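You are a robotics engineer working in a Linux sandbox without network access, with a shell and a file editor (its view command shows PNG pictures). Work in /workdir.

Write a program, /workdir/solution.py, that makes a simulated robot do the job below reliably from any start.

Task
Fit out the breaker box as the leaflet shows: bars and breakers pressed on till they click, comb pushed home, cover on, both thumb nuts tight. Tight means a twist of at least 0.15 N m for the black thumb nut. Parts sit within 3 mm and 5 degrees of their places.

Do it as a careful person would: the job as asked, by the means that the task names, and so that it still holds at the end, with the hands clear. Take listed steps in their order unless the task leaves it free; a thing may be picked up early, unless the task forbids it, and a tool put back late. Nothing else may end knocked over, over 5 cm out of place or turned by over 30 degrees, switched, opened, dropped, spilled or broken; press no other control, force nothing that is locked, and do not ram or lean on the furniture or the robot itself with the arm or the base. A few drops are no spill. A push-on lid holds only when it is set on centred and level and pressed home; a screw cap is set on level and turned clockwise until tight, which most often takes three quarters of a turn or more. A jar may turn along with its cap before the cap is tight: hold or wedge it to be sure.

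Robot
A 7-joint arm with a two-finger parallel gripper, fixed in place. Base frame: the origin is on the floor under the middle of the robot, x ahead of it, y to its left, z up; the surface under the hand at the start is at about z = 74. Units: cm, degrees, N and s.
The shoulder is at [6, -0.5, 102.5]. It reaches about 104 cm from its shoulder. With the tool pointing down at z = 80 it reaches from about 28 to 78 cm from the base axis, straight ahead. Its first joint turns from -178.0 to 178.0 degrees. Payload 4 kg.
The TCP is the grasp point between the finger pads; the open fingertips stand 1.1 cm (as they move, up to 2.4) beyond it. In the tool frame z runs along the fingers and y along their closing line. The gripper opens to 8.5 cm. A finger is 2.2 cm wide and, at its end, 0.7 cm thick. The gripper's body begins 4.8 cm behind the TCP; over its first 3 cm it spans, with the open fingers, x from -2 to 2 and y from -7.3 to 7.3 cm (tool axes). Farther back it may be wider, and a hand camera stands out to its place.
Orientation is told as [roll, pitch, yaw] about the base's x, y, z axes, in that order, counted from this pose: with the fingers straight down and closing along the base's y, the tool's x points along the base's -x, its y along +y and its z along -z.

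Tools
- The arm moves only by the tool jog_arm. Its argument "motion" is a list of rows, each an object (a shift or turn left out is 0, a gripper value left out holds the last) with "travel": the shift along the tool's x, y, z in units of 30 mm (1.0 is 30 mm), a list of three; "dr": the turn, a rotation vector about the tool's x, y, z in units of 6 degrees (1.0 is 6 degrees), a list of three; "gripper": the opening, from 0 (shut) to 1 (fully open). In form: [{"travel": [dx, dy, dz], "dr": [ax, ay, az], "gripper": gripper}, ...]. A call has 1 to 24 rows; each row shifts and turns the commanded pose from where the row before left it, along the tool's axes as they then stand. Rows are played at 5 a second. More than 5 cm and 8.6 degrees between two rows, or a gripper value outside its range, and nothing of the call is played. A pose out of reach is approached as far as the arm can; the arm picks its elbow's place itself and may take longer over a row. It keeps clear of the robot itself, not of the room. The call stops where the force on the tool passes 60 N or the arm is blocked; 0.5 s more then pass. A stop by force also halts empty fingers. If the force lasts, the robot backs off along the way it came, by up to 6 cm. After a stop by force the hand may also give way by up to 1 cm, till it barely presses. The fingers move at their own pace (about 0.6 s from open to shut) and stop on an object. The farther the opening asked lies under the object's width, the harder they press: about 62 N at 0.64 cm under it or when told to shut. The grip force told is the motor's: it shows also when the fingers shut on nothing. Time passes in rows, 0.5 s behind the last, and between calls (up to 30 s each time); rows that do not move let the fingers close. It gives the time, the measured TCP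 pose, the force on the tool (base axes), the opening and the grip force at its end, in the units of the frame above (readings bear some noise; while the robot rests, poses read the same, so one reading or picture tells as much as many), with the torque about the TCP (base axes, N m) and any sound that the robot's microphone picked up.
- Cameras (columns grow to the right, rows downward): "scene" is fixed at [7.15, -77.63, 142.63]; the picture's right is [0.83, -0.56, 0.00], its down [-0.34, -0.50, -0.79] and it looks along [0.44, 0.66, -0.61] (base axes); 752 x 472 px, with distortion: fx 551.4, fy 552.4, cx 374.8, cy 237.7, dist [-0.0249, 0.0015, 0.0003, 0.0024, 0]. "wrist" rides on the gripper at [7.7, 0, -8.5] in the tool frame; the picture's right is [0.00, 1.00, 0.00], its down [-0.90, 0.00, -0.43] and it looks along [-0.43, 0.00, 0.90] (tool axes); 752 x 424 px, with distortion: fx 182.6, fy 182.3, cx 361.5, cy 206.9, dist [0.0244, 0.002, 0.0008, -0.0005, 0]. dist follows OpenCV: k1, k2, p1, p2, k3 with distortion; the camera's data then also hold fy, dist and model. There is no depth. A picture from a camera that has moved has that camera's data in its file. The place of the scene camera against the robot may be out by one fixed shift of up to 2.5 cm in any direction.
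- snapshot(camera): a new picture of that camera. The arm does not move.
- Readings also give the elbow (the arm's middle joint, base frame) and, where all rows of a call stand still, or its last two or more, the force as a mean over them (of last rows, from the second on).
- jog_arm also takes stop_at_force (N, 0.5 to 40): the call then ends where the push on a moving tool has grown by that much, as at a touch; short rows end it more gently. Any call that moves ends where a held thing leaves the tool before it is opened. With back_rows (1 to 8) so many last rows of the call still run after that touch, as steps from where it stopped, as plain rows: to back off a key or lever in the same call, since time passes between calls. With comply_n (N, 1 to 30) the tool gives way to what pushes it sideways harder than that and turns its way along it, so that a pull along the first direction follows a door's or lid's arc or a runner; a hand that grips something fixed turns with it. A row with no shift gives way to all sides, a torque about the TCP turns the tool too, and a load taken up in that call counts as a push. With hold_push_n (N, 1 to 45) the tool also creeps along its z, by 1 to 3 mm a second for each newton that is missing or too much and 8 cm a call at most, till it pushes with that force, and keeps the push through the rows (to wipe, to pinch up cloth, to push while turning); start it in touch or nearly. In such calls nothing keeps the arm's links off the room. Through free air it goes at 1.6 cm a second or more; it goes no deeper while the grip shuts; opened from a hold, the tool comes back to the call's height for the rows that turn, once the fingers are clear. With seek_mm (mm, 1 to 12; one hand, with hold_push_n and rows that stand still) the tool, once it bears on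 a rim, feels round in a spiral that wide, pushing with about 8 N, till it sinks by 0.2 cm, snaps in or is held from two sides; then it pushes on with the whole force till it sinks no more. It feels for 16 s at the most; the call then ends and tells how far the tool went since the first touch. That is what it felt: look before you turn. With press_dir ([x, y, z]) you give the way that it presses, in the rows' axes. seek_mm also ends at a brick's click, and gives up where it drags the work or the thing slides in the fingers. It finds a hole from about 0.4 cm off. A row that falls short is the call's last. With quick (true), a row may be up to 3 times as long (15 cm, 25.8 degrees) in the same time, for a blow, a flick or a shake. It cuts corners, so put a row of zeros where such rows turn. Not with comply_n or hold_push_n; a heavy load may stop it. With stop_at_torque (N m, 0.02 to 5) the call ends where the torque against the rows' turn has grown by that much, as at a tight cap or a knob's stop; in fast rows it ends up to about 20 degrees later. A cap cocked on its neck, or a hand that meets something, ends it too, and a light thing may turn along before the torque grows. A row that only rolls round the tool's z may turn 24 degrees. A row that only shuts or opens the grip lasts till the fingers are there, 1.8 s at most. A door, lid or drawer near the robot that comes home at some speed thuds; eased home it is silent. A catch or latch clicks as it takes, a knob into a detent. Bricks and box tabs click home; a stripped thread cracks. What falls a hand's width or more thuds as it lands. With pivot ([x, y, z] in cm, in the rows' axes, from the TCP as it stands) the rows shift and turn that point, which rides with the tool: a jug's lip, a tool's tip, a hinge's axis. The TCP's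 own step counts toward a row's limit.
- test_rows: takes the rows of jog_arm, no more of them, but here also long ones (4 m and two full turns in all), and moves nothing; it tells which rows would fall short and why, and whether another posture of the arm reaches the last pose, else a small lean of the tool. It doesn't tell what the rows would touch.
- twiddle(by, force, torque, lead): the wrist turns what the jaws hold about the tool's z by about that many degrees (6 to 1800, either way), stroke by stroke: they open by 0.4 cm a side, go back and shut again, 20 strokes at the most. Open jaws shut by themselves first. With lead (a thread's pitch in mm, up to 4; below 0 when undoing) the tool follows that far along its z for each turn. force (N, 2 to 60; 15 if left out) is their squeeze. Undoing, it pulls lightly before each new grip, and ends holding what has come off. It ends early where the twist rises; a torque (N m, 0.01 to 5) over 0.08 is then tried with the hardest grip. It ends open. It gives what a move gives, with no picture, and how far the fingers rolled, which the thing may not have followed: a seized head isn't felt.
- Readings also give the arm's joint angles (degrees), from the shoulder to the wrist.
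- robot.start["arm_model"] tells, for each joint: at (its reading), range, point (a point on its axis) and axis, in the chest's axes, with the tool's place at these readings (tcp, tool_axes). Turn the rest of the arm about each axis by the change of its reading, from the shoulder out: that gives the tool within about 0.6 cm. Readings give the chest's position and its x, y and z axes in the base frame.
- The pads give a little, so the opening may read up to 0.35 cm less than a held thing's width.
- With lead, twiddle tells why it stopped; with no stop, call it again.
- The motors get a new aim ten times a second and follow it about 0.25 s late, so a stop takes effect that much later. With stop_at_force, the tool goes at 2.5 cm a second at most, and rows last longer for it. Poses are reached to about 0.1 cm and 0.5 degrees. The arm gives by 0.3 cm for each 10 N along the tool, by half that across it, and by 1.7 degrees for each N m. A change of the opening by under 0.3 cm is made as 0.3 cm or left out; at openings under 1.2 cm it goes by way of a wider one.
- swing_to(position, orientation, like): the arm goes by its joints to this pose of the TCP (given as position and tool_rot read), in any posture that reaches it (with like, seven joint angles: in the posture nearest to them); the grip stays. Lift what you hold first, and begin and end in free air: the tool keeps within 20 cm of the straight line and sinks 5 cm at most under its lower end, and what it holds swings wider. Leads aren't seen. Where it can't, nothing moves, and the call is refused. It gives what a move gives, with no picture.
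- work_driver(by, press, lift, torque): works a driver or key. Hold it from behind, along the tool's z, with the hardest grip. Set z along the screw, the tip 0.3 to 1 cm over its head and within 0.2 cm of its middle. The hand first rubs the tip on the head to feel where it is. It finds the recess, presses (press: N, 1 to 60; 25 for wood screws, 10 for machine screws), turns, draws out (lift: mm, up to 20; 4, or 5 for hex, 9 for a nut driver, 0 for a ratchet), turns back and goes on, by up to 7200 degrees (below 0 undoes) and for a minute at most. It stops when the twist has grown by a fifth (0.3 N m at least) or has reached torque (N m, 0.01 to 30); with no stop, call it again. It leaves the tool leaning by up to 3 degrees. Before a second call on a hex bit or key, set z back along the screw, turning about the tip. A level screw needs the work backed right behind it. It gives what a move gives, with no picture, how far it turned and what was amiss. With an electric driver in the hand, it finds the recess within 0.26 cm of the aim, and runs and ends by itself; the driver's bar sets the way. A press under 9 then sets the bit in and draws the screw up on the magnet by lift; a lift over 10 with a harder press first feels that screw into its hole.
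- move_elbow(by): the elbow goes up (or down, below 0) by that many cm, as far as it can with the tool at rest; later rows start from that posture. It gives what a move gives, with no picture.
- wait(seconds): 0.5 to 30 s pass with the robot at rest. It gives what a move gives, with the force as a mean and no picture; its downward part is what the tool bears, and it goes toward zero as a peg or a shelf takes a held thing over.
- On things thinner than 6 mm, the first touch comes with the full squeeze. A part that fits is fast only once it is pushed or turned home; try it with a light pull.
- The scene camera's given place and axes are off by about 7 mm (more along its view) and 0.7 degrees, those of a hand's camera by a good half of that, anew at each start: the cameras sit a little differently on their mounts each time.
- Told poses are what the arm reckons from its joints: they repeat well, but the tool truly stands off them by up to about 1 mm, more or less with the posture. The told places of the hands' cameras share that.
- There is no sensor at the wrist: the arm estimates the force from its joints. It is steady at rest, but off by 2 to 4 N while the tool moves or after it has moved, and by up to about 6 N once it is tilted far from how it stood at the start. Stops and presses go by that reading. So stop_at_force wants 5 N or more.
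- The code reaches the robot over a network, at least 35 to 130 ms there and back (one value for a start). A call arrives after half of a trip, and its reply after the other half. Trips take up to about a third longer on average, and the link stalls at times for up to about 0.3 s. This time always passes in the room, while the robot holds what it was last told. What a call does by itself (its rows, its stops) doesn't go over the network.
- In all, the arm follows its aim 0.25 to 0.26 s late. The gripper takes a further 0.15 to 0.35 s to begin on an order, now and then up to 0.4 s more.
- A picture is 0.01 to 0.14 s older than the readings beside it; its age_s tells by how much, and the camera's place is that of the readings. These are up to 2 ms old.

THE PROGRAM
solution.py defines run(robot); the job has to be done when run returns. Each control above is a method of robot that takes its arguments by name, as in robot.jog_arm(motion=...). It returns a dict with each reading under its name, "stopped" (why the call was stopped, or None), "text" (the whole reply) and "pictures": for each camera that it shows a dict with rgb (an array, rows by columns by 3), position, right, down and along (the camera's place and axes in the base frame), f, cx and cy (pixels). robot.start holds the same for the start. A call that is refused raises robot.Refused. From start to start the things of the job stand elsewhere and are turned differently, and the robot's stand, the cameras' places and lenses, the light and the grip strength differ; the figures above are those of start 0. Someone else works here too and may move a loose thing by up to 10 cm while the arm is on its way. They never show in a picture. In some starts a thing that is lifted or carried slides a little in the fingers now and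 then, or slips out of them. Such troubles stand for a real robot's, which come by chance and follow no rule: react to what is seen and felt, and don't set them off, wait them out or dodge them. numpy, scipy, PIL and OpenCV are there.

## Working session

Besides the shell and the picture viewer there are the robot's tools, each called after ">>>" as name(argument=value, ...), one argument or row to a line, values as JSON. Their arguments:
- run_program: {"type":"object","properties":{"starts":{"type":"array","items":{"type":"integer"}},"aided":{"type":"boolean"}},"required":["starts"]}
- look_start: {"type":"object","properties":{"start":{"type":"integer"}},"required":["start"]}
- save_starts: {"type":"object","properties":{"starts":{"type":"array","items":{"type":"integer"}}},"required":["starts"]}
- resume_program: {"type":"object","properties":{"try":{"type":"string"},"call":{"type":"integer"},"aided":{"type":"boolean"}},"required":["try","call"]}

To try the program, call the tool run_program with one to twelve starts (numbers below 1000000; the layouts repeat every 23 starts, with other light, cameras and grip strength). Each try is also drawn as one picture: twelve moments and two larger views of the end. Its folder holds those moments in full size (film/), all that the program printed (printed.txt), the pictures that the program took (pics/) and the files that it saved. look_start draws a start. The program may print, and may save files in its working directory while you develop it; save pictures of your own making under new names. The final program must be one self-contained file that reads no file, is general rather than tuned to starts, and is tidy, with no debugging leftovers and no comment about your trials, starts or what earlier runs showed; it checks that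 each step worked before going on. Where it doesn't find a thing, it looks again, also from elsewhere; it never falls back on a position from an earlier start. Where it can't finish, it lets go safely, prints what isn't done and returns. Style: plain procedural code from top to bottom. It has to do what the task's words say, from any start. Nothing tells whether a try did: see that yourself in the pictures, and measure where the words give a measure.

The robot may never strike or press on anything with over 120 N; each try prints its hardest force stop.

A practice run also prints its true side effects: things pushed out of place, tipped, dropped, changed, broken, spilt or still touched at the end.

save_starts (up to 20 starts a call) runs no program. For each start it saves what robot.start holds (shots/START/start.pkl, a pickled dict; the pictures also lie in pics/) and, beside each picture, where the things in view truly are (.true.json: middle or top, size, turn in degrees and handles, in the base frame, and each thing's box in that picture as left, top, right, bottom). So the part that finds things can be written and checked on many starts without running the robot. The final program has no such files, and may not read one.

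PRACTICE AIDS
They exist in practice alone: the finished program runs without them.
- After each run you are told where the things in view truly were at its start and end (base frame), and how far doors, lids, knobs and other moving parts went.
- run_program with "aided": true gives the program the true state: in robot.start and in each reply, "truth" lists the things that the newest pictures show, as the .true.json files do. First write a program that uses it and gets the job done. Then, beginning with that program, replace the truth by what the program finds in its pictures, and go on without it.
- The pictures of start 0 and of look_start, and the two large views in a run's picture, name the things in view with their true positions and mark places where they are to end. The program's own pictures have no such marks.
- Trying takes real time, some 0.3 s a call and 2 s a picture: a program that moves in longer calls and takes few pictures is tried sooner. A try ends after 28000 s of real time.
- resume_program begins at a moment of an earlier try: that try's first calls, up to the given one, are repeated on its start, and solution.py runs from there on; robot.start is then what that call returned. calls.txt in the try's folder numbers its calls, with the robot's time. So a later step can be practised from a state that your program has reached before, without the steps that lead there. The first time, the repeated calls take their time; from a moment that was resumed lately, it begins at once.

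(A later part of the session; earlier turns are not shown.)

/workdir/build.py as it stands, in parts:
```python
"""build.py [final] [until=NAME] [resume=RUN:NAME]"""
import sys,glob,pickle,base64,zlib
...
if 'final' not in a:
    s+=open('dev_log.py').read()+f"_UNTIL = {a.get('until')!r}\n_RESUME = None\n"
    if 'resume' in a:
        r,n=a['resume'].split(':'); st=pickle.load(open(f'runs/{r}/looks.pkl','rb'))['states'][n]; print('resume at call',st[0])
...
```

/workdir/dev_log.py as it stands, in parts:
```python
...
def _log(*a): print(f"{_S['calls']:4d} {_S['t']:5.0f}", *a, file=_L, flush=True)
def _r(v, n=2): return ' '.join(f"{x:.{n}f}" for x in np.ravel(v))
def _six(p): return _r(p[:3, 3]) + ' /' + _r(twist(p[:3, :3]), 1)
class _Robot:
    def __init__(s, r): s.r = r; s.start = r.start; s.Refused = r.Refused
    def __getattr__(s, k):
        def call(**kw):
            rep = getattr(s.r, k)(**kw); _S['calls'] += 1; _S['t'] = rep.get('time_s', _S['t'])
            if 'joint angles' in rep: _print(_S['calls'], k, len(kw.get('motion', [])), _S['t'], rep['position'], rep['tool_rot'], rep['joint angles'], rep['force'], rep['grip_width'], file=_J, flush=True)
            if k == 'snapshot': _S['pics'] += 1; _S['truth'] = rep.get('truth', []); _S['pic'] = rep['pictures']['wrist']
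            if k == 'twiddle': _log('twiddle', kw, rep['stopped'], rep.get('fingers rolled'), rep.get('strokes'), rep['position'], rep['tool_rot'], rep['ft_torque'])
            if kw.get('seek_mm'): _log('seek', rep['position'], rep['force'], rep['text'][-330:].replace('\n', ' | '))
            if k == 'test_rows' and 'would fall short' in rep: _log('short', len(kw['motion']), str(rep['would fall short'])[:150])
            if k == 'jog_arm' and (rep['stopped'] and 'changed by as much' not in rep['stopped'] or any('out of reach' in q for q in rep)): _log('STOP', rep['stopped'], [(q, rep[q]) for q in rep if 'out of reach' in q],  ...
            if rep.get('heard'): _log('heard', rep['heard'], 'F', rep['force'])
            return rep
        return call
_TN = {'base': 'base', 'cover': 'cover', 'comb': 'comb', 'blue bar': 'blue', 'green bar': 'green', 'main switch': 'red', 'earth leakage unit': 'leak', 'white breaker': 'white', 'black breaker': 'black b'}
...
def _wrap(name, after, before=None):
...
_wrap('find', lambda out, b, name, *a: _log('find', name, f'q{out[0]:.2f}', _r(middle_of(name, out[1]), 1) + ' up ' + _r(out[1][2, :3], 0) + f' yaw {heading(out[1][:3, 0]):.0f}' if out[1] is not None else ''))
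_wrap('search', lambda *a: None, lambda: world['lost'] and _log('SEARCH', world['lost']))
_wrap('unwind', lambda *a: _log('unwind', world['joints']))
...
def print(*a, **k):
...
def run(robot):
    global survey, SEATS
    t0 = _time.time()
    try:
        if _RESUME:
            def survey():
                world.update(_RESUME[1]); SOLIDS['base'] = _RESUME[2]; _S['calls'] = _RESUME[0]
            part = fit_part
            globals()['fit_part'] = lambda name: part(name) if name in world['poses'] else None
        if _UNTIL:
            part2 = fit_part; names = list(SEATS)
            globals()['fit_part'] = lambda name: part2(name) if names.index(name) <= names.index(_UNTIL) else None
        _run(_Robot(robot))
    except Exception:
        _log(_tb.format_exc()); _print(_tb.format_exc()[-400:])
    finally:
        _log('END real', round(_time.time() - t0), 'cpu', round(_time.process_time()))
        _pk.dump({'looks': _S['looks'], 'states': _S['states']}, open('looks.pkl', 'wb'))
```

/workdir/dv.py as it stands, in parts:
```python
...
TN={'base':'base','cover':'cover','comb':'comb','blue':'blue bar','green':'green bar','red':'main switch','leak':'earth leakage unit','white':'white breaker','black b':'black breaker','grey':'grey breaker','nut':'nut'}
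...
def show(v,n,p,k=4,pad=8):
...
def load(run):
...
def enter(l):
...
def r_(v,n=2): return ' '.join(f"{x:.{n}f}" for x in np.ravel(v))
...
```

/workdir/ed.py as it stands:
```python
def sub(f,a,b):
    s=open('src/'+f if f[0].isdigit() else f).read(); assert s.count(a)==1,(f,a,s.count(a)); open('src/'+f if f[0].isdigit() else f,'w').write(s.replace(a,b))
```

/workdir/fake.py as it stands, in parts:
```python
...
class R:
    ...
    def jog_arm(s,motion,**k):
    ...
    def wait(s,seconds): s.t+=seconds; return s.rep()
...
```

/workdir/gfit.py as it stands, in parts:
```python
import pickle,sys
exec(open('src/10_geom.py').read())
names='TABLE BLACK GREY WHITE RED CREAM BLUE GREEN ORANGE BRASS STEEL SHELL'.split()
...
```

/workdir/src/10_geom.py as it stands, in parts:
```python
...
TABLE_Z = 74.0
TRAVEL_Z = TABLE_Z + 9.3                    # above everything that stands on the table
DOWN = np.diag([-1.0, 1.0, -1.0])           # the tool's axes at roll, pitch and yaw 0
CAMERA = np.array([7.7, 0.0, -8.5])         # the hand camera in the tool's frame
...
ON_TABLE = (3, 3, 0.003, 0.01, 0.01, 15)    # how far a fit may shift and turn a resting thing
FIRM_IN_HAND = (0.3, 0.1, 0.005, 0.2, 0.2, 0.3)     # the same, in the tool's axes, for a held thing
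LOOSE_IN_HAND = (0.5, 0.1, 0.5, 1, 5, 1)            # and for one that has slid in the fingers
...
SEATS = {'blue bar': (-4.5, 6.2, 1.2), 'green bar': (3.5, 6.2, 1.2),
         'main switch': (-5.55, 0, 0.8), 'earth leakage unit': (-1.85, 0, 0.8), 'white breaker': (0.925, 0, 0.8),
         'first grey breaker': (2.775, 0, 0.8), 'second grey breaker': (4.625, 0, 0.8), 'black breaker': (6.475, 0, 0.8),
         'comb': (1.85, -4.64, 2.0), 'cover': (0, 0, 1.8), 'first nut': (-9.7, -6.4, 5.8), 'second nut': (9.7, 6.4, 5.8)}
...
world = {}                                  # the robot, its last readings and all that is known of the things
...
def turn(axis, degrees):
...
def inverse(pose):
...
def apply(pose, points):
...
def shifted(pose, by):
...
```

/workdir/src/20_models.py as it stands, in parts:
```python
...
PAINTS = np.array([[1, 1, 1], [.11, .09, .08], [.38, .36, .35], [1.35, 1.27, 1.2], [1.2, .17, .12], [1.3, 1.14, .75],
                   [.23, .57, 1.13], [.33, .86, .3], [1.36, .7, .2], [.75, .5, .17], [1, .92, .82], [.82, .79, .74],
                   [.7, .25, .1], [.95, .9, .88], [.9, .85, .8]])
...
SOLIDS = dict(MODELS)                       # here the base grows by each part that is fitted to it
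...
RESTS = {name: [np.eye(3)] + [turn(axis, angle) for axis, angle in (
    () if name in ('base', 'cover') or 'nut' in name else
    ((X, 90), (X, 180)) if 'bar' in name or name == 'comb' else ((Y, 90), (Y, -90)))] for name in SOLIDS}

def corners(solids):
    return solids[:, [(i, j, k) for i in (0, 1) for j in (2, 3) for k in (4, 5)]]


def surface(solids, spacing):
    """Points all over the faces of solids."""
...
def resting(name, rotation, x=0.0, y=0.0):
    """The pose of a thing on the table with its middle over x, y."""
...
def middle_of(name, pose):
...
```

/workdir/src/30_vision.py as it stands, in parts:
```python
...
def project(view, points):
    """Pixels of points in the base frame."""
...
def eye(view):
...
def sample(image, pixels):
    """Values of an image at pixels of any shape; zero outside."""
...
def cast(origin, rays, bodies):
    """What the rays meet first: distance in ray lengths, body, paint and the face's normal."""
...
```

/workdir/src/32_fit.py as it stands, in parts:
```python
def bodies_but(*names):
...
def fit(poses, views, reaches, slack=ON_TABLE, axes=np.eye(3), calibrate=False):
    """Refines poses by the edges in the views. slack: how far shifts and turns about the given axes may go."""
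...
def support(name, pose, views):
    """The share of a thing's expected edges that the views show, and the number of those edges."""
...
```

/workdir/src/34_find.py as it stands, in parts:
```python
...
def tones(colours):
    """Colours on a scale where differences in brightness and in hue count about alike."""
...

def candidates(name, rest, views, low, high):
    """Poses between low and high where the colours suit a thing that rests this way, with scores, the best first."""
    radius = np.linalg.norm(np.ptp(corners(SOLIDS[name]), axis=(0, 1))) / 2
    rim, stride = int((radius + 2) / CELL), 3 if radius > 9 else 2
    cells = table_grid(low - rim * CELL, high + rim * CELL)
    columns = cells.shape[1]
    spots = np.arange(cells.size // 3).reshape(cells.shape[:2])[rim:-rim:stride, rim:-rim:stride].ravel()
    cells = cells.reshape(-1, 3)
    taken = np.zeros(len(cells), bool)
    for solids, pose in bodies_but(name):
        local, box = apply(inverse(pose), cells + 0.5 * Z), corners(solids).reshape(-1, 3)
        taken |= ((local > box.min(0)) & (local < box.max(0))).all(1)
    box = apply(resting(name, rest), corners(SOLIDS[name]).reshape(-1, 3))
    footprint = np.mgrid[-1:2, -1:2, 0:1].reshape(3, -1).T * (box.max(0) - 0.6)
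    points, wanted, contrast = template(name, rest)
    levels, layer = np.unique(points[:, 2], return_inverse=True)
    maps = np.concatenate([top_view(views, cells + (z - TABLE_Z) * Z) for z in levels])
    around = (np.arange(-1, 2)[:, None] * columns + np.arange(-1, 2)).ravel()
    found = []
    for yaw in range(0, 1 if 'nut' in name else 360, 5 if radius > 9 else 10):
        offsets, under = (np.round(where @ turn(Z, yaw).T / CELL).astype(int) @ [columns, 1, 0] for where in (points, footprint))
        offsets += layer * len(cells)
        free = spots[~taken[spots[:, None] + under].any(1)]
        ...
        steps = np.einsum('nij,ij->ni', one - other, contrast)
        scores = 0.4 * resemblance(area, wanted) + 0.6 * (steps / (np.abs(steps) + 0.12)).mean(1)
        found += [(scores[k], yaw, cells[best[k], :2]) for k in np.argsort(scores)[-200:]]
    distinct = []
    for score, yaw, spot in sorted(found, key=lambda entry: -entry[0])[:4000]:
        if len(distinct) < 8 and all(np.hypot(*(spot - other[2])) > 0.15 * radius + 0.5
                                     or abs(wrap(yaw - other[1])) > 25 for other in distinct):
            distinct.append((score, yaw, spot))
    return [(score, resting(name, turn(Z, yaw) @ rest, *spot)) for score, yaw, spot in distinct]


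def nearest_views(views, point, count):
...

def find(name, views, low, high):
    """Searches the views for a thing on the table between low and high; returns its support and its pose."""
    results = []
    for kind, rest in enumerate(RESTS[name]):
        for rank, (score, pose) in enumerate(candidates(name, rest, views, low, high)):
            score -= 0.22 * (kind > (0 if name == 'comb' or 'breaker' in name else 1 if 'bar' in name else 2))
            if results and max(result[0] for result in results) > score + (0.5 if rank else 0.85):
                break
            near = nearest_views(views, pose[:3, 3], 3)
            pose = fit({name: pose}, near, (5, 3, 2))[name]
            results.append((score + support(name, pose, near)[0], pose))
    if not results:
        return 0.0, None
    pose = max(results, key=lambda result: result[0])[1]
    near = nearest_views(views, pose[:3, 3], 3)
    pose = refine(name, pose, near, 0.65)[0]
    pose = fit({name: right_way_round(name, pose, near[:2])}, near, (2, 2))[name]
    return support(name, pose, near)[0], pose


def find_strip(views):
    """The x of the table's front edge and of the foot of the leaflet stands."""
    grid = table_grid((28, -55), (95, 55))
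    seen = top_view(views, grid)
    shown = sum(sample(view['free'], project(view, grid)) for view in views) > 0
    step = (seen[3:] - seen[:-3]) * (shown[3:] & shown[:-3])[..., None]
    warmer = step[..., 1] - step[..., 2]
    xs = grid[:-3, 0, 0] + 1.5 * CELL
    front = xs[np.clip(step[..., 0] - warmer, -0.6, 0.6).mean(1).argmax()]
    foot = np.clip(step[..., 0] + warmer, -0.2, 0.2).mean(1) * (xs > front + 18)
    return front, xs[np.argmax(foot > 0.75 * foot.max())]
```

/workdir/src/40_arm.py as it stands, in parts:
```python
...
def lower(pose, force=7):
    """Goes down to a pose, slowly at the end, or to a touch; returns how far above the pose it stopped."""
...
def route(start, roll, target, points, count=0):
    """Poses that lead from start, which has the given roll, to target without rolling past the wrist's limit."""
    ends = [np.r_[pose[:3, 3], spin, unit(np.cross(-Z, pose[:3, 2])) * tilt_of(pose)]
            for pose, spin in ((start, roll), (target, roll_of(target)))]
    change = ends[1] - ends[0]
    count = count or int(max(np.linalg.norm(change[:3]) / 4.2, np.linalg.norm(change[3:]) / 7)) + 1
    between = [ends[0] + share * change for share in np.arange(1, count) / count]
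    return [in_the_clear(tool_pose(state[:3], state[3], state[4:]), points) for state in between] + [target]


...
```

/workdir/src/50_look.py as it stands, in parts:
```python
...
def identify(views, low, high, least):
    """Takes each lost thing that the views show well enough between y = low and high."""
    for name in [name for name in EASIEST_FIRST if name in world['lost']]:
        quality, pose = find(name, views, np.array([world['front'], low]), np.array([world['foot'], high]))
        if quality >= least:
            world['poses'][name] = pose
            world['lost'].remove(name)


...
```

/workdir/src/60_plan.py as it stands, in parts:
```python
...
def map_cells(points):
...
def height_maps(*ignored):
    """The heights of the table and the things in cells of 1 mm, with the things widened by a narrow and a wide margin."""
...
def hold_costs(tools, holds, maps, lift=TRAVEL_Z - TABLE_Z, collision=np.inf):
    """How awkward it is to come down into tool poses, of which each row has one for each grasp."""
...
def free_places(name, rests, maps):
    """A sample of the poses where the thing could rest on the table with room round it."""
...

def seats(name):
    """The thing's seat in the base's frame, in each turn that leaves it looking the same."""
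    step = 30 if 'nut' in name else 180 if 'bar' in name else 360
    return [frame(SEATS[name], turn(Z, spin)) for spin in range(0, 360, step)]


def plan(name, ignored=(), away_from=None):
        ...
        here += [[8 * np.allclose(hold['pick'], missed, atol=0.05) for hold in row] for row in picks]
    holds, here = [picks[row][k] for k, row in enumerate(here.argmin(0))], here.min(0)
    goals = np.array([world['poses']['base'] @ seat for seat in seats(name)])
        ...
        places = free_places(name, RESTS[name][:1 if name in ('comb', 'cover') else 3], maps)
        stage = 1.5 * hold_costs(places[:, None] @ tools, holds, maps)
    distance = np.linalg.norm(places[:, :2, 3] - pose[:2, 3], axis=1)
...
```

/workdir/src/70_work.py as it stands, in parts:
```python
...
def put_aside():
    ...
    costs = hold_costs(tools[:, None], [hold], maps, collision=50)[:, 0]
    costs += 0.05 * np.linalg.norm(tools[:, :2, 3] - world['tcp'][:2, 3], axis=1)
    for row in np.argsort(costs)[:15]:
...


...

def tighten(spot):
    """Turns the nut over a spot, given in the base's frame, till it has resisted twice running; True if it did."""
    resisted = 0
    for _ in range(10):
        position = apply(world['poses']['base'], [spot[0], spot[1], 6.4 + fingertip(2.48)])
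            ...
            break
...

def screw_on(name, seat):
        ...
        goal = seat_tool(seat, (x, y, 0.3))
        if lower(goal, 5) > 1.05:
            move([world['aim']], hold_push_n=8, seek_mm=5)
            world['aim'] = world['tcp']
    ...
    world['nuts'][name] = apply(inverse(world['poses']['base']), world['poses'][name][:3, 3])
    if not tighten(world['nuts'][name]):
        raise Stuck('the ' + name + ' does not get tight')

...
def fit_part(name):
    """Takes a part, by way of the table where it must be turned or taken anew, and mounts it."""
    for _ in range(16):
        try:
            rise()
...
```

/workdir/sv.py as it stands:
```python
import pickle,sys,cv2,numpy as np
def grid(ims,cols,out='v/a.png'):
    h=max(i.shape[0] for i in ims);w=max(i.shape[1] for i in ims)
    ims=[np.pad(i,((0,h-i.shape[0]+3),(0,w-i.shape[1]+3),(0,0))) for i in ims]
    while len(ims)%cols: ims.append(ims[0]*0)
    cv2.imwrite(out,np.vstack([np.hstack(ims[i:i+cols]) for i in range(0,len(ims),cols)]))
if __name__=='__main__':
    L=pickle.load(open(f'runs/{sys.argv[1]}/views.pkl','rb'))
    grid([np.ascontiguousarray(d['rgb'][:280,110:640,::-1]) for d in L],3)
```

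>>> resume_program(
  try="025_start31",
  call=398,
  aided=true,
)

```text
start 31: the program ran to its end; ended at 1234 s after 84 calls; force stops 0; side effects: none; picture: runs/030_start31/film.png
truly, at the start (base frame, cm): breaker box base middle [68.5, 1.0, 77.8], turned -90.0 degrees; orange comb busbar middle [61.8, 49.6, 74.8], turned -93.0 degrees; breaker box cover middle [66.3, -33.8, 76.7], turned -95.0 degrees; red main switch middle [71.9, 18.0, 77.5], turned -95.0 degrees; earth leakage unit middle [71.8, 26.5, 77.5], turned -95.0 degrees; white breaker middle [60.4, 26.8, 77.5], turned -102.0 degrees; grey breaker middle [59.5, 18.0, 77.5], turned -82.0 degrees; grey breaker middle [60.7, 36.1, 77.5], turned -76.0 degrees; black breaker middle [59.9, 22.2, 77.5], turned -93.0 degrees; blue neutral bar middle [56.0, 46.5, 74.7], turned -122.0 degrees; green earth bar middle [69.7, 40.1, 74.7], turned -10.0 degrees; black thumb nut middle [56.8, 10.3, 74.7], turned 165.0 degrees; black thumb nut middle [71.3, -15.5, 74.7], turned 109.0 degrees
truly, at the end (base frame, cm): breaker box base middle [68.5, 1.0, 77.8], turned -90.0 degrees; breaker box cover middle [68.4, 1.1, 78.5], turned -90.0 degrees; red main switch middle [68.5, 6.5, 78.3], turned -90.0 degrees; earth leakage unit middle [68.5, 2.8, 78.3], turned -90.0 degrees; white breaker middle [68.5, 0.1, 78.3], turned -90.0 degrees; grey breaker middle [68.5, -3.6, 78.3], turned -90.0 degrees; grey breaker middle [68.5, -1.8, 78.3], turned -90.0 degrees; black breaker middle [68.5, -5.5, 78.3], turned -90.0 degrees; black thumb nut middle [74.9, -8.7, 80.5], turned 46.0 degrees; black thumb nut middle [62.1, 10.7, 80.5], turned -166.0 degrees; leaflet middle [88.8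, 1.4, 87.3], turned -90.0 degrees
```

```bash
cd /workdir && cut -c1-520 runs/030_start31/log.txt; cat runs/030_start31/printed.txt
```

```text
 398     0 ===== first nut
 400     0 GRIP first nut w2.5 at 71 -15 77 t0 r-108 > seat t0 r-10
 404   695 look#0 True first nut q0.72/21 d[-0.07 0.01 0.00 /0.0 -0.0 0.0] err[-0.07 0.10 0.00]
 406   702 lower -0.02 F 1 -0 1 xy -0.03 -0.01
 407   703 shut 2.48
 412   712 look#1 True first nut* q0.71/25 d[0.08 0.02 0.00 /0.0 -0.0 -0.0] err[-0.07 0.07 -0.09] | base q0.79/568 d[0.13 0.07 0.00 /-0.0 -0.0 -0.1] err[-0.06 0.13 0.01 -0]
 414   718 lower 0.01 F 2 0 2 xy 0.01 0.03
 416   720 look#2 True first nut* q0.74/25 d[-0.01 -0.02 0.00 /0.0 -0.0 0.0] err[-0.13 0.05 0.02] | base q0.77/599 d[0.01 -0.02 0.00 /-0.0 -0.0 -0.0] err[-0.08 0.12 0.01 -0]
 419   727 lower 1.12 F -1 0 -1 xy 0.04 0.01
 420   744 seek [61.99, 10.7, 82.87] [2.9, -1.9, 4.4] idth: 2.48 | grip_force: 43.7 | joint angles: [16.6, 46.7, 10.6, 77.6, -9.0, 55.8, -3.6] | elbow: [35.59, 8.2, 131.3] | joints allow a turn about the tool's z of: [200.0, -220.0] | the tool went since the first touch: [-0.06, -0.02, -0.08] | chest position: [-0.0, -0.0, 102.49] | chest axes: [[1.0, 0.0, 0.0], [0.0, 1.0, 0.0], [0.0, 0.0, 1.0]]
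 423   817 twiddle {'by': 1080, 'lead': 1, 'torque': 0.3} None 776.0 7 [62.01, 10.71, 82.24] [0.0, -1.1, 124.8] [0.24, -0.08, 0.13]
 426   882 twiddle {'by': 1080, 'lead': 1, 'torque': 0.3} None 840.0 6 [62.01, 10.68, 82.59] [0.2, 0.0, 4.6] [0.01, 0.11, -0.04]
 429   937 twiddle {'by': 1080, 'lead': 1, 'torque': 0.3} the twist at the wrist rose to the torque asked for 502.0 5 [62.05, 10.62, 82.51] [-0.1, -0.4, 93.6] [0.29, -0.27, 0.17]
 432   950 twiddle {'by': 1080, 'lead': 1, 'torque': 0.3} the twist at the wrist rose to the torque asked for 1.0 2 [62.01, 10.73, 82.76] [-0.2, 0.3, 86.9] [0.33, -0.01, 0.08]
 434   952 ===== second nut
 436   952 GRIP second nut w2.5 at 57 10 77 t0 r-10 > seat t0 r-83
 440   958 look#3 True second nut q0.70/22 d[0.06 0.01 0.00 /-0.0 0.0 -0.0] err[-0.10 0.14 0.00]
 442   965 lower -0.01 F -0 -0 1 xy -0.03 -0.04
 443   967 shut 2.48
 447   973 look#4 True second nut* q0.81/22 d[-0.08 -0.05 0.00 /0.0 0.0 -0.0] err[-0.02 0.09 -0.03] | base q0.79/343 d[-0.16 -0.08 0.00 /-0.0 -0.0 0.4] err[-0.19 0.24 0.01 0]
 449   976 lower 0.05 F 0 -0 -1 xy 0.07 0.06
 451   978 look#5 True second nut* q0.83/26 d[-0.00 -0.00 0.00 /0.0 0.0 -0.0] err[-0.06 0.13 0.03] | base q0.81/345 d[0.00 -0.01 0.00 /-0.0 0.0 -0.0] err[-0.19 0.24 0.01 0]
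 454   982 lower 1.23 F 1 -1 -1 xy -0.11 0.06
 455   985 seek [74.88, -8.63, 83.01] [-0.3, -0.3, 1.6]  | joints allow a turn about the tool's z of: [100.0, -260.0] | the tool went since the first touch: [-0.1, 0.02, -0.98] | chest position: [-0.0, -0.0, 102.49] | chest axes: [[1.0, 0.0, 0.0], [0.0, 1.0, 0.0], [0.0, 0.0, 1.0]] | stopped in row 1: it sank and bears again, or is held from two sides; the commanded pose is now the measured one
 455   985 STOP stopped in row 1: it sank and bears again, or is held from two sides; the commanded pose is now the measured one [] [74.88, -8.63, 83.01] [-2.2, 66.6, 20.3, 34.1, -18.7, 81.3, -76.3] [-0.3, -0.3, 1.6]
 458  1048 twiddle {'by': 1080, 'lead': 1, 'torque': 0.3} None 800.0 5 [74.84, -8.71, 82.54] [0.3, -0.4, 9.5] [-0.13, 0.25, -0.05]
 461  1121 twiddle {'by': 1080, 'lead': 1, 'torque': 0.3} None 900.0 6 [74.86, -8.73, 82.59] [1.0, 0.0, 9.5] [0.02, 0.48, 0.05]
 464  1178 twiddle {'by': 1080, 'lead': 1, 'torque': 0.3} the twist at the wrist rose to the torque asked for 457.0 5 [74.88, -8.74, 82.7] [0.0, 0.2, 117.9] [0.44, -0.26, 0.08]
 467  1192 twiddle {'by': 1080, 'lead': 1, 'torque': 0.3} the twist at the wrist rose to the torque asked for 1.0 2 [74.82, -8.57, 82.71] [0.2, 0.2, 116.9] [0.15, 0.12, 0.14]
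 472  1197 look#6 True base q0.75/625 d[-0.09 -0.18 0.00 /-0.0 0.0 -0.4] err[-0.12 0.12 0.01 -0]
 473  1202 lower -0.00 F -1 0 2 xy 0.05 0.05
 476  1216 twiddle {'by': 1080, 'lead': 1, 'torque': 0.3} the twist at the wrist rose to the torque asked for 1.0 2 [62.05, 10.68, 82.82] [0.2, -0.1, -172.6] [0.21, 0.17, 0.12]
 479  1230 twiddle {'by': 1080, 'lead': 1, 'torque': 0.3} the twist at the wrist rose to the torque asked for 28.0 2 [61.96, 10.7, 82.76] [0.1, 0.0, 156.0] [0.34, -0.08, 0.22]
 482  1234 END real 2753 cpu 19
```

View /workdir/runs/030_start31/film.png

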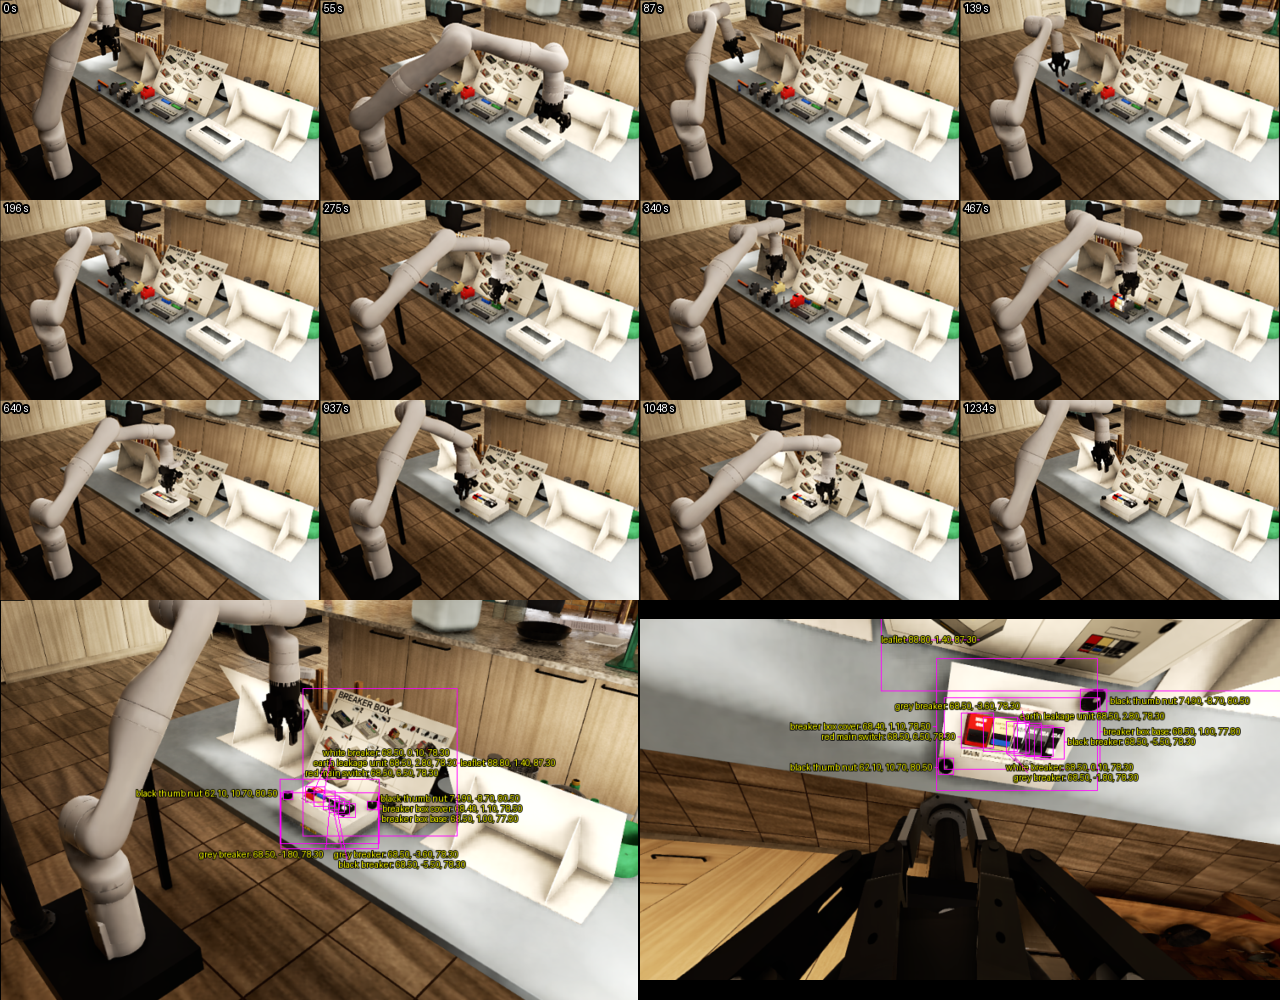

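```bash
cd /workdir && python - <<'E'
from ed import sub
sub('70_work.py',"""        if lower(goal, 5) > 1.05:
            move""","""        if lower(goal, 5) > 1.05 and lower(goal, 7) > 1.05:
            move""")
sub('70_work.py','''def tighten(spot):
    """Turns the nut over a spot, given in the base's frame, till it has resisted twice running; True if it did."""
    resisted = 0
''','''def tighten(spot, resisted=0):
    """Turns the nut over a spot, given in the base's frame, till it has resisted twice running; True if it did."""
''')
sub('70_work.py',"tighten(world['nuts'][name]):\n            return","tighten(world['nuts'][name], 1):\n            return")
# edge margin
sub('60_plan.py','''def seats(name):''','''def edge_costs(places):
    """Places near the table's edge are worse: what slips there may fall to the floor."""
    return 0.7 * np.maximum(world['front'] + SAFE_DEPTH - places[:, 0, 3], 0)


def seats(name):''')
sub('60_plan.py',"stage = 1.5 * hold_costs(places[:, None] @ tools, holds, maps)","stage = 1.5 * hold_costs(places[:, None] @ tools, holds, maps) + edge_costs(places)[:, None]")
sub('70_work.py',"costs += 0.05 * np.linalg.norm(","costs += edge_costs(places) + 0.05 * np.linalg.norm(")
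sub('10_geom.py',"DOWN = np.diag","SAFE_DEPTH = 12                             # things are carried this far in from the table's edge\nDOWN = np.diag")
sub('40_arm.py',"""    between = [ends[0] + share * change for share in np.arange(1, count) / count]
""","""    between = ends[0] + np.outer(np.arange(1, count) / count, change)
    if world['held'] and count > 3:
        between[:, 0] = np.maximum(between[:, 0], world['front'] + SAFE_DEPTH)
""")
E
export OMP_NUM_THREADS=1; cat t.py | head -40; python - <<'E'
from dv import *
L=load('025_start41')
for i,l in enumerate(L):
    if 185<l['call']<200: print(i,l['call'],[t for t in l['truth'] if 'red' in t['name']],l['world']['lost'])
E
```

```text
exec(open('dv.py').read())
for r in sorted(glob.glob('runs/021*/views.pkl'))[int(sys.argv[1])::2]:
    L=pickle.load(open(r,'rb')); old=pickle.load(open(r.replace('views','found'),'rb')); world['mount']=np.eye(4); world.update(front=36,foot=84); V=[mk(s) for s in L[:3]]; T=truth(L); t0=time.time(); world['poses']={}; out=[]
    xe,xw=find_strip(V[:3]); world.update(front=xe,foot=xw); V=[mk(s) for s in L]
    q,world['poses']['base']=find('base',V[:3],np.array([xe,-50]),np.array([xw,50])); ok=calibrate(V[:3],V[3:7]); out.append(f'base {q:.2f} {ok}')
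    for n in EASIEST_FIRST[1:]:
        q,p=find(n,V[7:],np.array([xe,-64]),np.array([xw,64])); world['poses'][n]=p
        d=min((apart(p,x) for k,x in old['poses'].items() if k.split()[-1]==n.split()[-1]),key=lambda d:d[0])
        out.append(f"{n[:3]} {q:.2f}"+(f' BAD {d[0]:.1f} {d[1]:.0f}' if d[0]>.35 or (d[1]>4 and 'nut' not in n and not('bar' in n and d[1]>176)) else ''))
    print(r[14:16],round(time.time()-t0),' '.join(out),flush=True)
30 190 [{'name': 'red main switch', 'centre': [58.5, 6.2, 78.3], 'size': [3.6, 8.0, 7.1], 'yaw': -89.0, 'tilt': 0, 'foot_top_z': [74.7, 81.8]}] ['main switch']
31 193 [{'name': 'red main switch', 'centre': [58.5, 6.2, 78.3], 'size': [3.6, 8.0, 7.1], 'yaw': -89.0, 'tilt': 0, 'foot_top_z': [74.7, 81.8]}] ['main switch']
32 196 [{'name': 'red main switch', 'centre': [58.5, 6.2, 78.3], 'size': [3.6, 8.0, 7.1], 'yaw': -89.0, 'tilt': 0, 'foot_top_z': [74.7, 81.8]}] ['main switch']
33 199 [{'name': 'red main switch', 'centre': [58.5, 6.2, 78.3], 'size': [3.6, 8.0, 7.1], 'yaw': -89.0, 'tilt': 0, 'foot_top_z': [74.7, 81.8]}] ['main switch']
```

```bash
cd /workdir && python - <<'E'
from ed import sub
sub('34_find.py','''def candidates(name, rest, views, low, high):
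    """Poses between low and high where the colours suit a thing that rests this way, with scores, the best first."""''','''def candidates(name, rest, views, low, high, lift=None):
    """Poses between low and high where the colours suit a thing that rests this way, with scores, the best first.

    With lift, the thing lies about that high over the table, on or against other things.
    """''')
sub('34_find.py','''    taken = np.zeros(len(cells), bool)
    for solids, pose in bodies_but(name):
        local, box = apply(inverse(pose), cells + 0.5 * Z), corners(solids).reshape(-1, 3)
        taken |= ((local > box.min(0)) & (local < box.max(0))).all(1)
    box = apply(resting(name, rest), corners(SOLIDS[name]).reshape(-1, 3))
    footprint = np.mgrid[-1:2, -1:2, 0:1].reshape(3, -1).T * (box.max(0) - 0.6)
''','''    heights = height_maps(name)[0][map_cells(cells)] - TABLE_Z
    box = apply(resting(name, rest), corners(SOLIDS[name]).reshape(-1, 3))
    footprint = np.mgrid[-1:2, -1:2, 0:1].reshape(3, -1).T * (box.max(0) - 0.6)
    if lift is None:
        taken = heights > 0.5
    else:
        near = cv2.dilate(heights.reshape(-1, columns), np.ones((rim, rim))).ravel()
        spots, taken, footprint = spots[near[spots] > lift - 0.8], heights > lift + 1.2, footprint / 3
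        cells = cells + lift * Z
    if not len(spots):
        return []
''')
sub('34_find.py',"return [(score, resting(name, turn(Z, yaw) @ rest, *spot)) for score, yaw, spot in distinct]","return [(score, shifted(resting(name, turn(Z, yaw) @ rest, *spot), (lift or 0) * Z)) for score, yaw, spot in distinct]")
sub('34_find.py','''def find_strip(views):''','''def find_fallen(name, views, low, high):
    """Like find, for a thing that lies on or leans against other things."""
    hints = [hint for rest in TUMBLES[name] for lift in (0, 1.2, 4, 5.5)
             for hint in candidates(name, rest, views, low, high, lift)[:3]]
    results = []
    for score, pose in sorted(hints, key=lambda hint: -hint[0])[:20]:
        near = nearest_views(views, pose[:3, 3], 4)
        pose = fit({name: pose}, near, (6, 5, 4, 3, 2, 2), FALLEN)[name]
        results.append((support(name, pose, near)[0], pose))
    return max(results, key=lambda result: result[0], default=(0.0, None))


def find_strip(views):''')
sub('10_geom.py',"FIRM_IN_HAND =","FALLEN = (3, 3, 2, 20, 20, 20)              # the same for one that lies on other things\nFIRM_IN_HAND =")
sub('20_models.py','''

def corners(''','''# The ways it may lie where it fell.
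TUMBLES = {name: [turn(axis, angle) for axis, angle in (
    [(X, 0)] if name in ('base', 'cover') else [(X, 0), (X, 90), (X, 180)] if 'nut' in name else
    [(X, angle) for angle in range(0, 360 if name == 'comb' else 181, 45)] if 'bar' in name or name == 'comb' else
    [(Y, angle) for angle in range(-90, 91, 30)] + [(X, 90), (X, -90)])] for name in SOLIDS}


def corners(''')
E
export OMP_NUM_THREADS=1 OPENBLAS_NUM_THREADS=1; cat > tf.py <<'E'
"""tf.py run:first:count ... : fallen search on recorded scans"""
from dv import *
ims=[]
for a in sys.argv[1:]:
    run,i,k=a.split(':'); i=int(i); L=load(run)[i:i+int(k)]; V=[enter(l) for l in L]; n=world['lost'][0]
    ys=[eye(v)[1] for v in V]; lo,hi=np.array([world['front'],min(ys)-7]),np.array([world['foot'],max(ys)+7])
    t0=time.time(); q0,p0=find(n,V,lo,hi); t1=time.time(); q,p=find_fallen(n,V,lo,hi)
    key=[k for k,v in TN.items() if v in n][0]; c=middle_of(n,p); t=min((t for l in L for t in l['truth'] if key in t['name']),key=lambda t:np.linalg.norm(c-t['centre']),default=None)
    print(a,n,f'table q{q0:.2f} {t1-t0:.0f}s fallen q{q:.2f} {time.time()-t1:.0f}s',r_(c),f'tilt {np.degrees(np.arccos(p[2,2])):.0f}','truth',t and (t['centre'],t['tilt']),flush=True)
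    v=nearest_views(V,c,1)[0]; ims.append(show(v,n,p,4,25))
grid(ims,5)
E
python tf.py 025_start41:30:3 025_start1:19:3 025_start38:28:3; bash both.sh t.py 2>&1 | grep -E "BAD|False|Error|Trace" 
```

```text
025_start41:30:3 main switch table q0.11 6s fallen q0.87 12s 58.47 6.19 78.32 tilt 0 truth ([58.5, 6.2, 78.3], 0)
025_start1:19:3 blue bar table q0.39 4s fallen q0.75 5s 75.62 -16.15 77.22 tilt 167 truth ([92.4, 14.2, 1.1], 180)
025_start38:28:3 green bar table q0.90 1s fallen q0.90 4s 58.58 36.43 74.72 tilt 92 truth ([58.5, 36.3, 74.7], 90)
```

View /workdir/v/a.png

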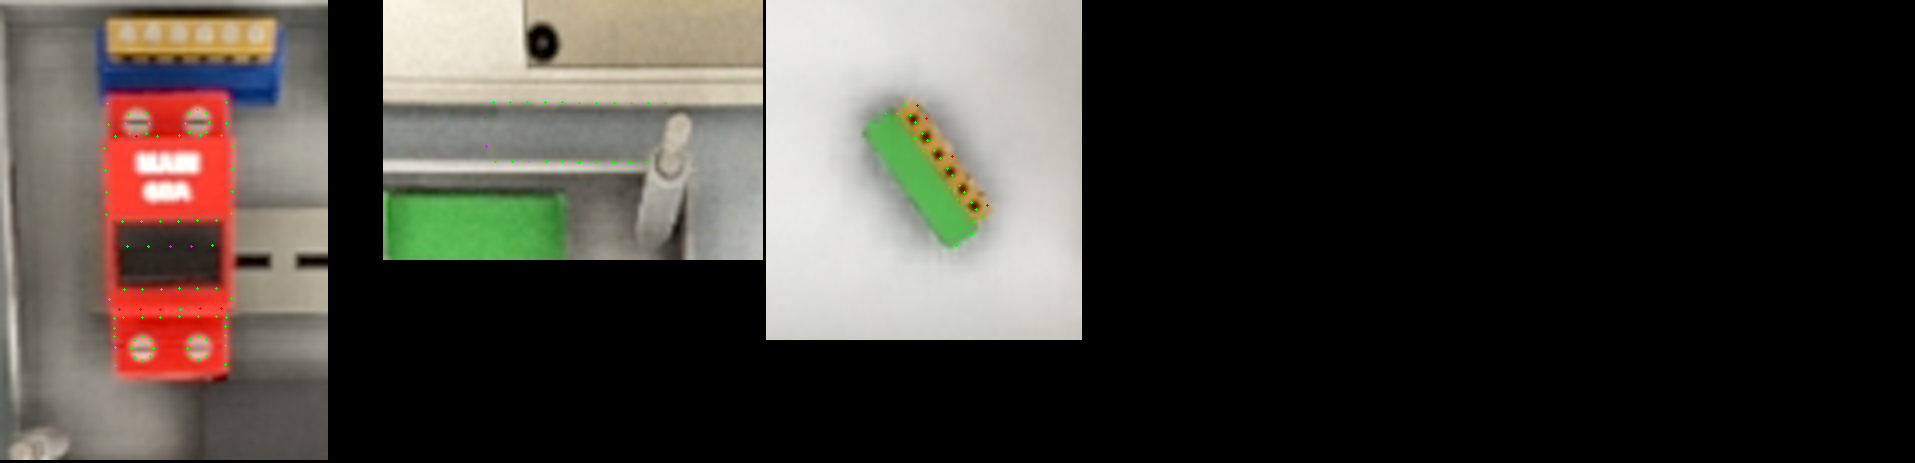

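```bash
cd /workdir && python - <<'E'
from ed import sub
sub('34_find.py','''def find(name, views, low, high):''','''def colour_evidence(name, pose, views):
    """From 1 to -1: whether the views show a thing's colours at a pose, or those of what would be behind it."""
    points, votes = apply(pose, surface(SOLIDS[name], 0.45)), [[0.0]]
    points += 0.1 * (middle_of(name, pose) - points)
    for view in views:
        pixels, rays = project(view, points), points - eye(view)
        _, owner, paint, _ = cast(eye(view), rays, [(SOLIDS[name], pose)] + bodies_but(name))
        behind = cast(eye(view), rays, bodies_but(name))[2]
        seen = tones(sample(view['image'], pixels))
        own, other = ((((seen - tones(0.85 * PAINTS[which])) * [0.6, 1, 1]) ** 2).sum(1) for which in (paint, behind))
        votes.append(((other - own) / (other + own + 0.01))[(owner == 0) & (sample(view['free'], pixels) > 0.99)])
    return np.concatenate(votes).mean()


def find(name, views, low, high):''')
E
export OMP_NUM_THREADS=1 OPENBLAS_NUM_THREADS=1; cat > tc.py <<'E'
from dv import *
R={}
for s in (21,31,5,42,33,35,38,45,13,55,1,41):
    L=load(f'025_start{s}'); k=next(i for i,l in enumerate(L) if l['asked'] is not None); w=L[k]['world']
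    for l in L[:k]: l['world'].update(front=w['front'],foot=w['foot'])
    V=[enter(l) for l in L[7:k]]; enter(L[k]); P=dict(world['poses'])
    for n,p in P.items():
        if n=='base': continue
        R.setdefault(n,[]).append(colour_evidence(n,p,nearest_views(V,p[:3,3],3)))
        free=free_places(n,RESTS[n][:1],height_maps())
        if len(free): R.setdefault(n+' (empty place)',[]).append(max(colour_evidence(n,q,nearest_views(V,q[:3,3],3)) for q in free[::len(free)//3+1]))
for n,v in R.items(): print(n,r_(np.percentile(v,[0,50,100])))
E
python tc.py
```

```text
cover 0.42 0.52 0.65
cover (empty place) -0.44 -0.14 0.46
comb 0.55 0.81 0.89
comb (empty place) -0.99 -0.98 -0.95
main switch 0.73 0.78 0.91
main switch (empty place) -0.98 -0.95 -0.90
earth leakage unit 0.60 0.77 0.86
earth leakage unit (empty place) -0.94 -0.85 -0.73
blue bar 0.35 0.49 0.65
blue bar (empty place) -0.91 -0.86 -0.74
green bar 0.59 0.75 0.80
green bar (empty place) -0.91 -0.86 -0.74
first nut 0.86 0.91 0.95
first nut (empty place) -0.97 -0.96 -0.90
second nut 0.78 0.91 0.93
second nut (empty place) -0.97 -0.96 -0.90
white breaker 0.22 0.33 0.52
white breaker (empty place) -0.28 -0.10 0.27
black breaker 0.69 0.80 0.82
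black breaker (empty place) -0.89 -0.85 -0.73
first grey breaker 0.34 0.62 0.81
first grey breaker (empty place) -0.91 -0.86 -0.67
second grey breaker 0.05 0.65 0.76
second grey breaker (empty place) -0.91 -0.86 -0.67
```

```bash
cd /workdir && python - <<'E'
from ed import sub
sub('34_find.py','''def find(name, views, low, high):''','''def belief(name, pose, views):
    """A thing's support by edges, cut down where the colours speak against it."""
    return support(name, pose, views)[0] * np.clip(0.8 + 1.5 * colour_evidence(name, pose, views), 0, 1)


def find(name, views, low, high):''')
sub('34_find.py',"""    return support(name, pose, near)[0], pose


def find_fallen""","""    return belief(name, pose, near), pose


def find_fallen""")
sub('34_find.py',"results.append((support(name, pose, near)[0], pose))\n    return max","results.append((belief(name, pose, near), pose))\n    return max")
sub('50_look.py',"""        quality, pose = find(name, views, np.array([world['front'], low]), np.array([world['foot'], high]))
""","""        area = np.array([world['front'], low]), np.array([world['foot'], high])
        quality, pose = find(name, views, *area)
        if quality < 0.65 and world['plans']:
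            fallen = find_fallen(name, views, *area)
            if fallen[0] > max(quality + 0.1, 0.5):
                quality, pose = fallen
""")
sub('dev_log.py',"""        def call(**kw):
""","""        def call(**kw):
            if _DROP and k == 'jog_arm' and _dropping(kw): 
                rep = s.r.jog_arm(**kw); _S['calls'] += 2; _log('DROP', world['held'], rep['position'], 'row', len(kw['motion']), 'slow' if 'stop_at_force' in kw else '')
                rep = s.r.jog_arm(motion=[{'gripper': 0.0}]); _S['calls'] += 1; s.r.wait(seconds=1); rep['grip_width'] = 0.0; _S['calls'] -= 0
                return rep
            if _DROP and k == 'twiddle': return dict(s.r.wait(seconds=0.5), stopped='torque asked for')
""")
sub('dev_log.py',"class _Robot:","""def _dropping(kw):
    n = world['held']; rng = _S.setdefault('rng', np.random.default_rng(int(abs(world['joints']).sum() * 10) + _DROP))
    if not n or n == 'base' or n in _S.setdefault('dropped', set()) or 'travel' not in kw['motion'][0]: return False
    left = _S.setdefault('left', {}); left.setdefault(n, rng.uniform(0.5, 7.5)); rows = kw['motion']
    for i, r in enumerate(rows):
        dt = max(0.2, 3 * np.linalg.norm(r['travel']) / 2.5 * ('stop_at_force' in kw))
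        if left[n] < dt:
            g = min(1.0, (world['width'] + 1.0) / 8.5)
            if dt > 0.3: kw['motion'] = rows[:i] + [dict(r, travel=[x * left[n] / dt for x in r['travel']], dr=[0, 0, 0]), {'gripper': g}]
            else: kw['motion'] = rows[:i] + [dict(q, gripper=g) for q in rows[i:i + 3]]
            _S['dropped'].add(n); return True
        left[n] -= dt
    return False
class _Robot:""")
sub('dev_log.py',"_wrap('search',","""def _fallen_after(out, b, name, *a):
    if out[1] is None: return _log('fallen', name, 'none')
    _log('fallen', name, f'q{out[0]:.2f}', _r(middle_of(name, out[1]), 1), 'up', _r(out[1][2, :3], 1))
_wrap('find_fallen', _fallen_after)
def _scan_after(out, b, ys, height):
    if not world['plans']: return
    for n in world['lost']:
        key = _TN.get(n) or ('nut' if 'nut' in n else 'grey'); known = [middle_of(m, p) for m, p in world['poses'].items()] + [apply(world['poses']['base'], SEATS[m]) + middle_of(m, np.eye(4)) for m in SEATS if 'base' in world['poses'] and m not in world['poses'] and m not in world['lost']]
        ts = {tuple(t['centre']): t['tilt'] for l in _S['looks'][-len(out):] for t in l['truth'] if key in t['name'] and min(np.linalg.norm(c - t['centre']) for c in known) > 0.6}
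        _log(f"scan#{len(_S['looks']) - len(out)}:{len(out)} truth", n, ts, 'in base', [_r(apply(inverse(world['poses']['base']), c), 1) for c in ts if 'base' in world['poses']])
_wrap('scan', _scan_after)
_wrap('search',""")
sub('dev_log.py',"        if _UNTIL:","""        if _DROP:
            part3 = fit_part
            def tolerant(name):
                try: part3(name)
                except Stuck as e:
                    _log('GAVE UP', name, e)
                    for m in world['lost'] + [name] * (not world['held']): world['poses'].pop(m, None)
                    _S.setdefault('gone', set()).update(world['lost']); world['lost'] = []
                    if 'base' not in world['poses']: raise
            globals()['fit_part'] = lambda name: tolerant(name) if name in world['poses'] else None
            globals()['check_nut'] = lambda name: None
        if _UNTIL:""")
sub('build.py',"""_RESUME = None\\n\"""","""_RESUME = None\\n_DROP = {int(a.get('drop',0))}\\n\"""")
sub('70_work.py',"    for _ in range(16):\n","    for _ in range(12):\n")
E
export OMP_NUM_THREADS=1 OPENBLAS_NUM_THREADS=1; python tf.py 025_start41:30:3 025_start1:19:3; bash both.sh t.py 2>&1 | cut -c1-150 | head -24; cat fake.py | head -50
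```

```text
025_start41:30:3 main switch table q0.00 7s fallen q0.87 15s 58.47 6.19 78.32 tilt 0 truth ([58.5, 6.2, 78.3], 0)
025_start1:19:3 blue bar table q0.05 4s fallen q0.02 5s 72.96 -6.98 75.63 tilt 164 truth ([92.4, 14.2, 1.1], 180)
24 11 base .72 True cov .86 com .66 mai .71 ear .74 blu .87 gre .82 fir .78 sec .78 whi .78 bla .74 fir .67 sec .71
26 16 base .58 True cov .84 com .78 mai .74 ear .86 blu .86 gre .81 fir .78 sec .78 whi .83 bla .74 fir .72 sec .70
28 12 base .81 True cov .87 com .63 mai .73 ear .84 blu .87 gre .84 fir .77 sec .76 whi .72 bla .77 fir .71 sec .68
30 16 base .61 True cov .72 com .75 mai .71 ear .76 blu .81 gre .89 fir .72 sec .72 whi .83 bla .84 fir .71 sec .80
37 16 base .56 True cov .85 com .73 mai .76 ear .85 blu .85 gre .85 fir .76 sec .78 whi .84 bla .77 fir .74 sec .75
43 10 base .71 True cov .90 com .80 mai .73 ear .77 blu .92 gre .83 fir .77 sec .82 whi .73 bla .71 fir .66 sec .68
25 16 base .61 True cov .81 com .86 mai .71 ear .75 blu .87 gre .88 fir .83 sec .71 whi .78 bla .79 fir .71 sec .70
27 10 base .75 True cov .89 com .77 mai .73 ear .81 blu .90 gre .74 fir .82 sec .83 whi .82 bla .73 fir .71 sec .73
29 9 base .67 True cov .77 com .78 mai .72 ear .84 blu .83 gre .83 fir .76 sec .77 whi .83 bla .70 fir .77 sec .80
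34 11 base .72 True cov .67 com .71 mai .72 ear .75 blu .89 gre .85 fir .64 sec .67 whi .76 bla .73 fir .75 sec .77
40 16 base .51 True cov .80 com .71 mai .87 ear .74 blu .92 gre .75 fir .78 sec .78 whi .72 bla .75 fir .73 sec .70
44 9 base .67 True cov .80 com .81 mai .78 ear .84 blu .91 gre .86 fir .76 sec .76 whi .85 bla .84 fir .78 sec .83
"""A kinematic stand-in that replays a survey's finds; only to catch plain errors."""
import pickle,sys,os
src=open('solution.py').read(); os.makedirs('/tmp/fk',exist_ok=True); w=pickle.load(open(f'runs/021_start{sys.argv[1]}/found.pkl','rb')); L=pickle.load(open(f'runs/021_start{sys.argv[1]}/views.pkl','rb')); st=pickle.load(open('shots/0/start.pkl','rb')); os.chdir('/tmp/fk')
exec(compile(src,'/workdir/solution.py','exec'))
class R:
    class Refused(Exception): pass
    def __init__(s):
        s.start=st; s.p=frame(st['position'],DOWN); s.w=8.5; s.t=0; s.P=dict(w['poses']); s.held=None; s.tw=0
    def rep(s,**k):
        if s.held: s.P[s.held[0]]=s.p@s.held[1]
        return dict(dict(stopped=None,time_s=s.t,position=s.p[:3,3].tolist(),tool_rot=Rotation.from_matrix(s.p[:3,:3]@DOWN).as_euler('xyz',degrees=True).tolist(),force=[0,0,0],elbow=[0,0,0],ft_torque=[0,0,0],grip_width=s.w,**{'joint angles':[0,0,0,0,0,0,float(roll_of(s.p))]}),**k)
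    def jog_arm(s,motion,**k):
        assert 1<=len(motion)<=24; fr=sys._getframe; heard={}
        names=[]; f=fr()
        while f: names.append(f); f=f.f_back
        for r in motion:
            t=3*np.array(r.get('travel',[0,0,0])); d=6*np.array(r.get('dr',[0,0,0])); assert np.linalg.norm(t)<=5 and np.linalg.norm(d)<=8.6
            s.p=s.p@nudge(np.r_[t,d]); s.t+=.2 if 'stop_at_force' not in k else max(.2,np.linalg.norm(t)/2.5)
            if spare_reach(s.p)<0: _log('FAKE out of reach',s.p[:3,3])
            if 'gripper' in r:
                s.w=8.5*r['gripper']; g=[f for f in names if f.f_code.co_name=='grip' and 'step' in f.f_locals]
                if s.held: n=s.held[0]; s.P[n]=world['poses'][n]
                s.held=None
                if s.w==0 and g: q=g[0].f_locals['step']; s.w=q['width']; s.held=(q['name'],inverse(q['tool']))
        if any(f.f_code.co_name=='press_till_click' for f in names):
            heard={'heard':'snap'}; n=s.held and s.held[0]
            if n: s.P[n]=s.P['base']@frame(SEATS[n]); s.held=None
        if any(f.f_code.co_name=='push_comb' for f in names) and k.get('stop_at_force')==9: s.P['comb']=world['poses']['comb']=s.P['base']@frame(SEATS['comb'])
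        s.t+=.5; return s.rep(**heard)
    def swing_to(s,position,orientation,like): s.p=frame(position,turn(Z,orientation[2])@DOWN); return s.rep()
    def wait(s,seconds): s.t+=seconds; return s.rep()
    def test_rows(s,motion): assert len(motion)<=24,len(motion); return {}
    def twiddle(s,**k): s.tw+=1; s.held=None; return s.rep(stopped=None if s.tw%2 else 'rose to the torque asked for')
    def snapshot(s,camera):
        d=dict(L[0]); c=inverse(d['tcp'])@frame(d['position'],np.column_stack([d['right'],d['down'],d['along']])); c=s.p@c
        d.update(position=c[:3,3],right=c[:3,0],down=c[:3,1],along=c[:3,2]); v,u=np.mgrid[0:320,0:752]
        x,y=(u-d['cx'])/d['f'],(v-d['cy'])/d['fy']; x0,y0=x,y
        for i in range(6): r2=x*x+y*y; g=1+d['dist'][0]*r2+d['dist'][1]*r2*r2; x,y=(x0-2*d['dist'][2]*x*y-d['dist'][3]*(r2+2*x*x))/g,(y0-d['dist'][2]*(r2+2*y*y)-2*d['dist'][3]*x*y)/g
        rays=np.stack([x,y,x*0+1],-1).reshape(-1,3)@c[:3,:3].T; out=[]
        for part in np.array_split(rays,12):
            dep,own,paint,nor=cast(c[:3,3],part,[(MODELS[n],p) for n,p in s.P.items()]); col=PAINTS[paint]*(.7+.3*nor[:,2:]); gx=c[0,3]+part[:,0]*(74-c[2,3])/np.minimum(part[:,2],-1e-3)
            col[(own<0)&(gx<w['xe'])]=[.6,.4,.2]; col[(own<0)&(gx>w['xf'])]=[1.5,1.35,1.1]; out.append(col)
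        im=np.zeros((424,752,3),np.uint8); im[:320]=cv2.GaussianBlur((np.vstack(out).reshape(320,752,3)*150).clip(0,255).astype(np.float32),(0,0),.7); d['rgb']=im
        return dict(pictures={'wrist':d})
run(R())
```

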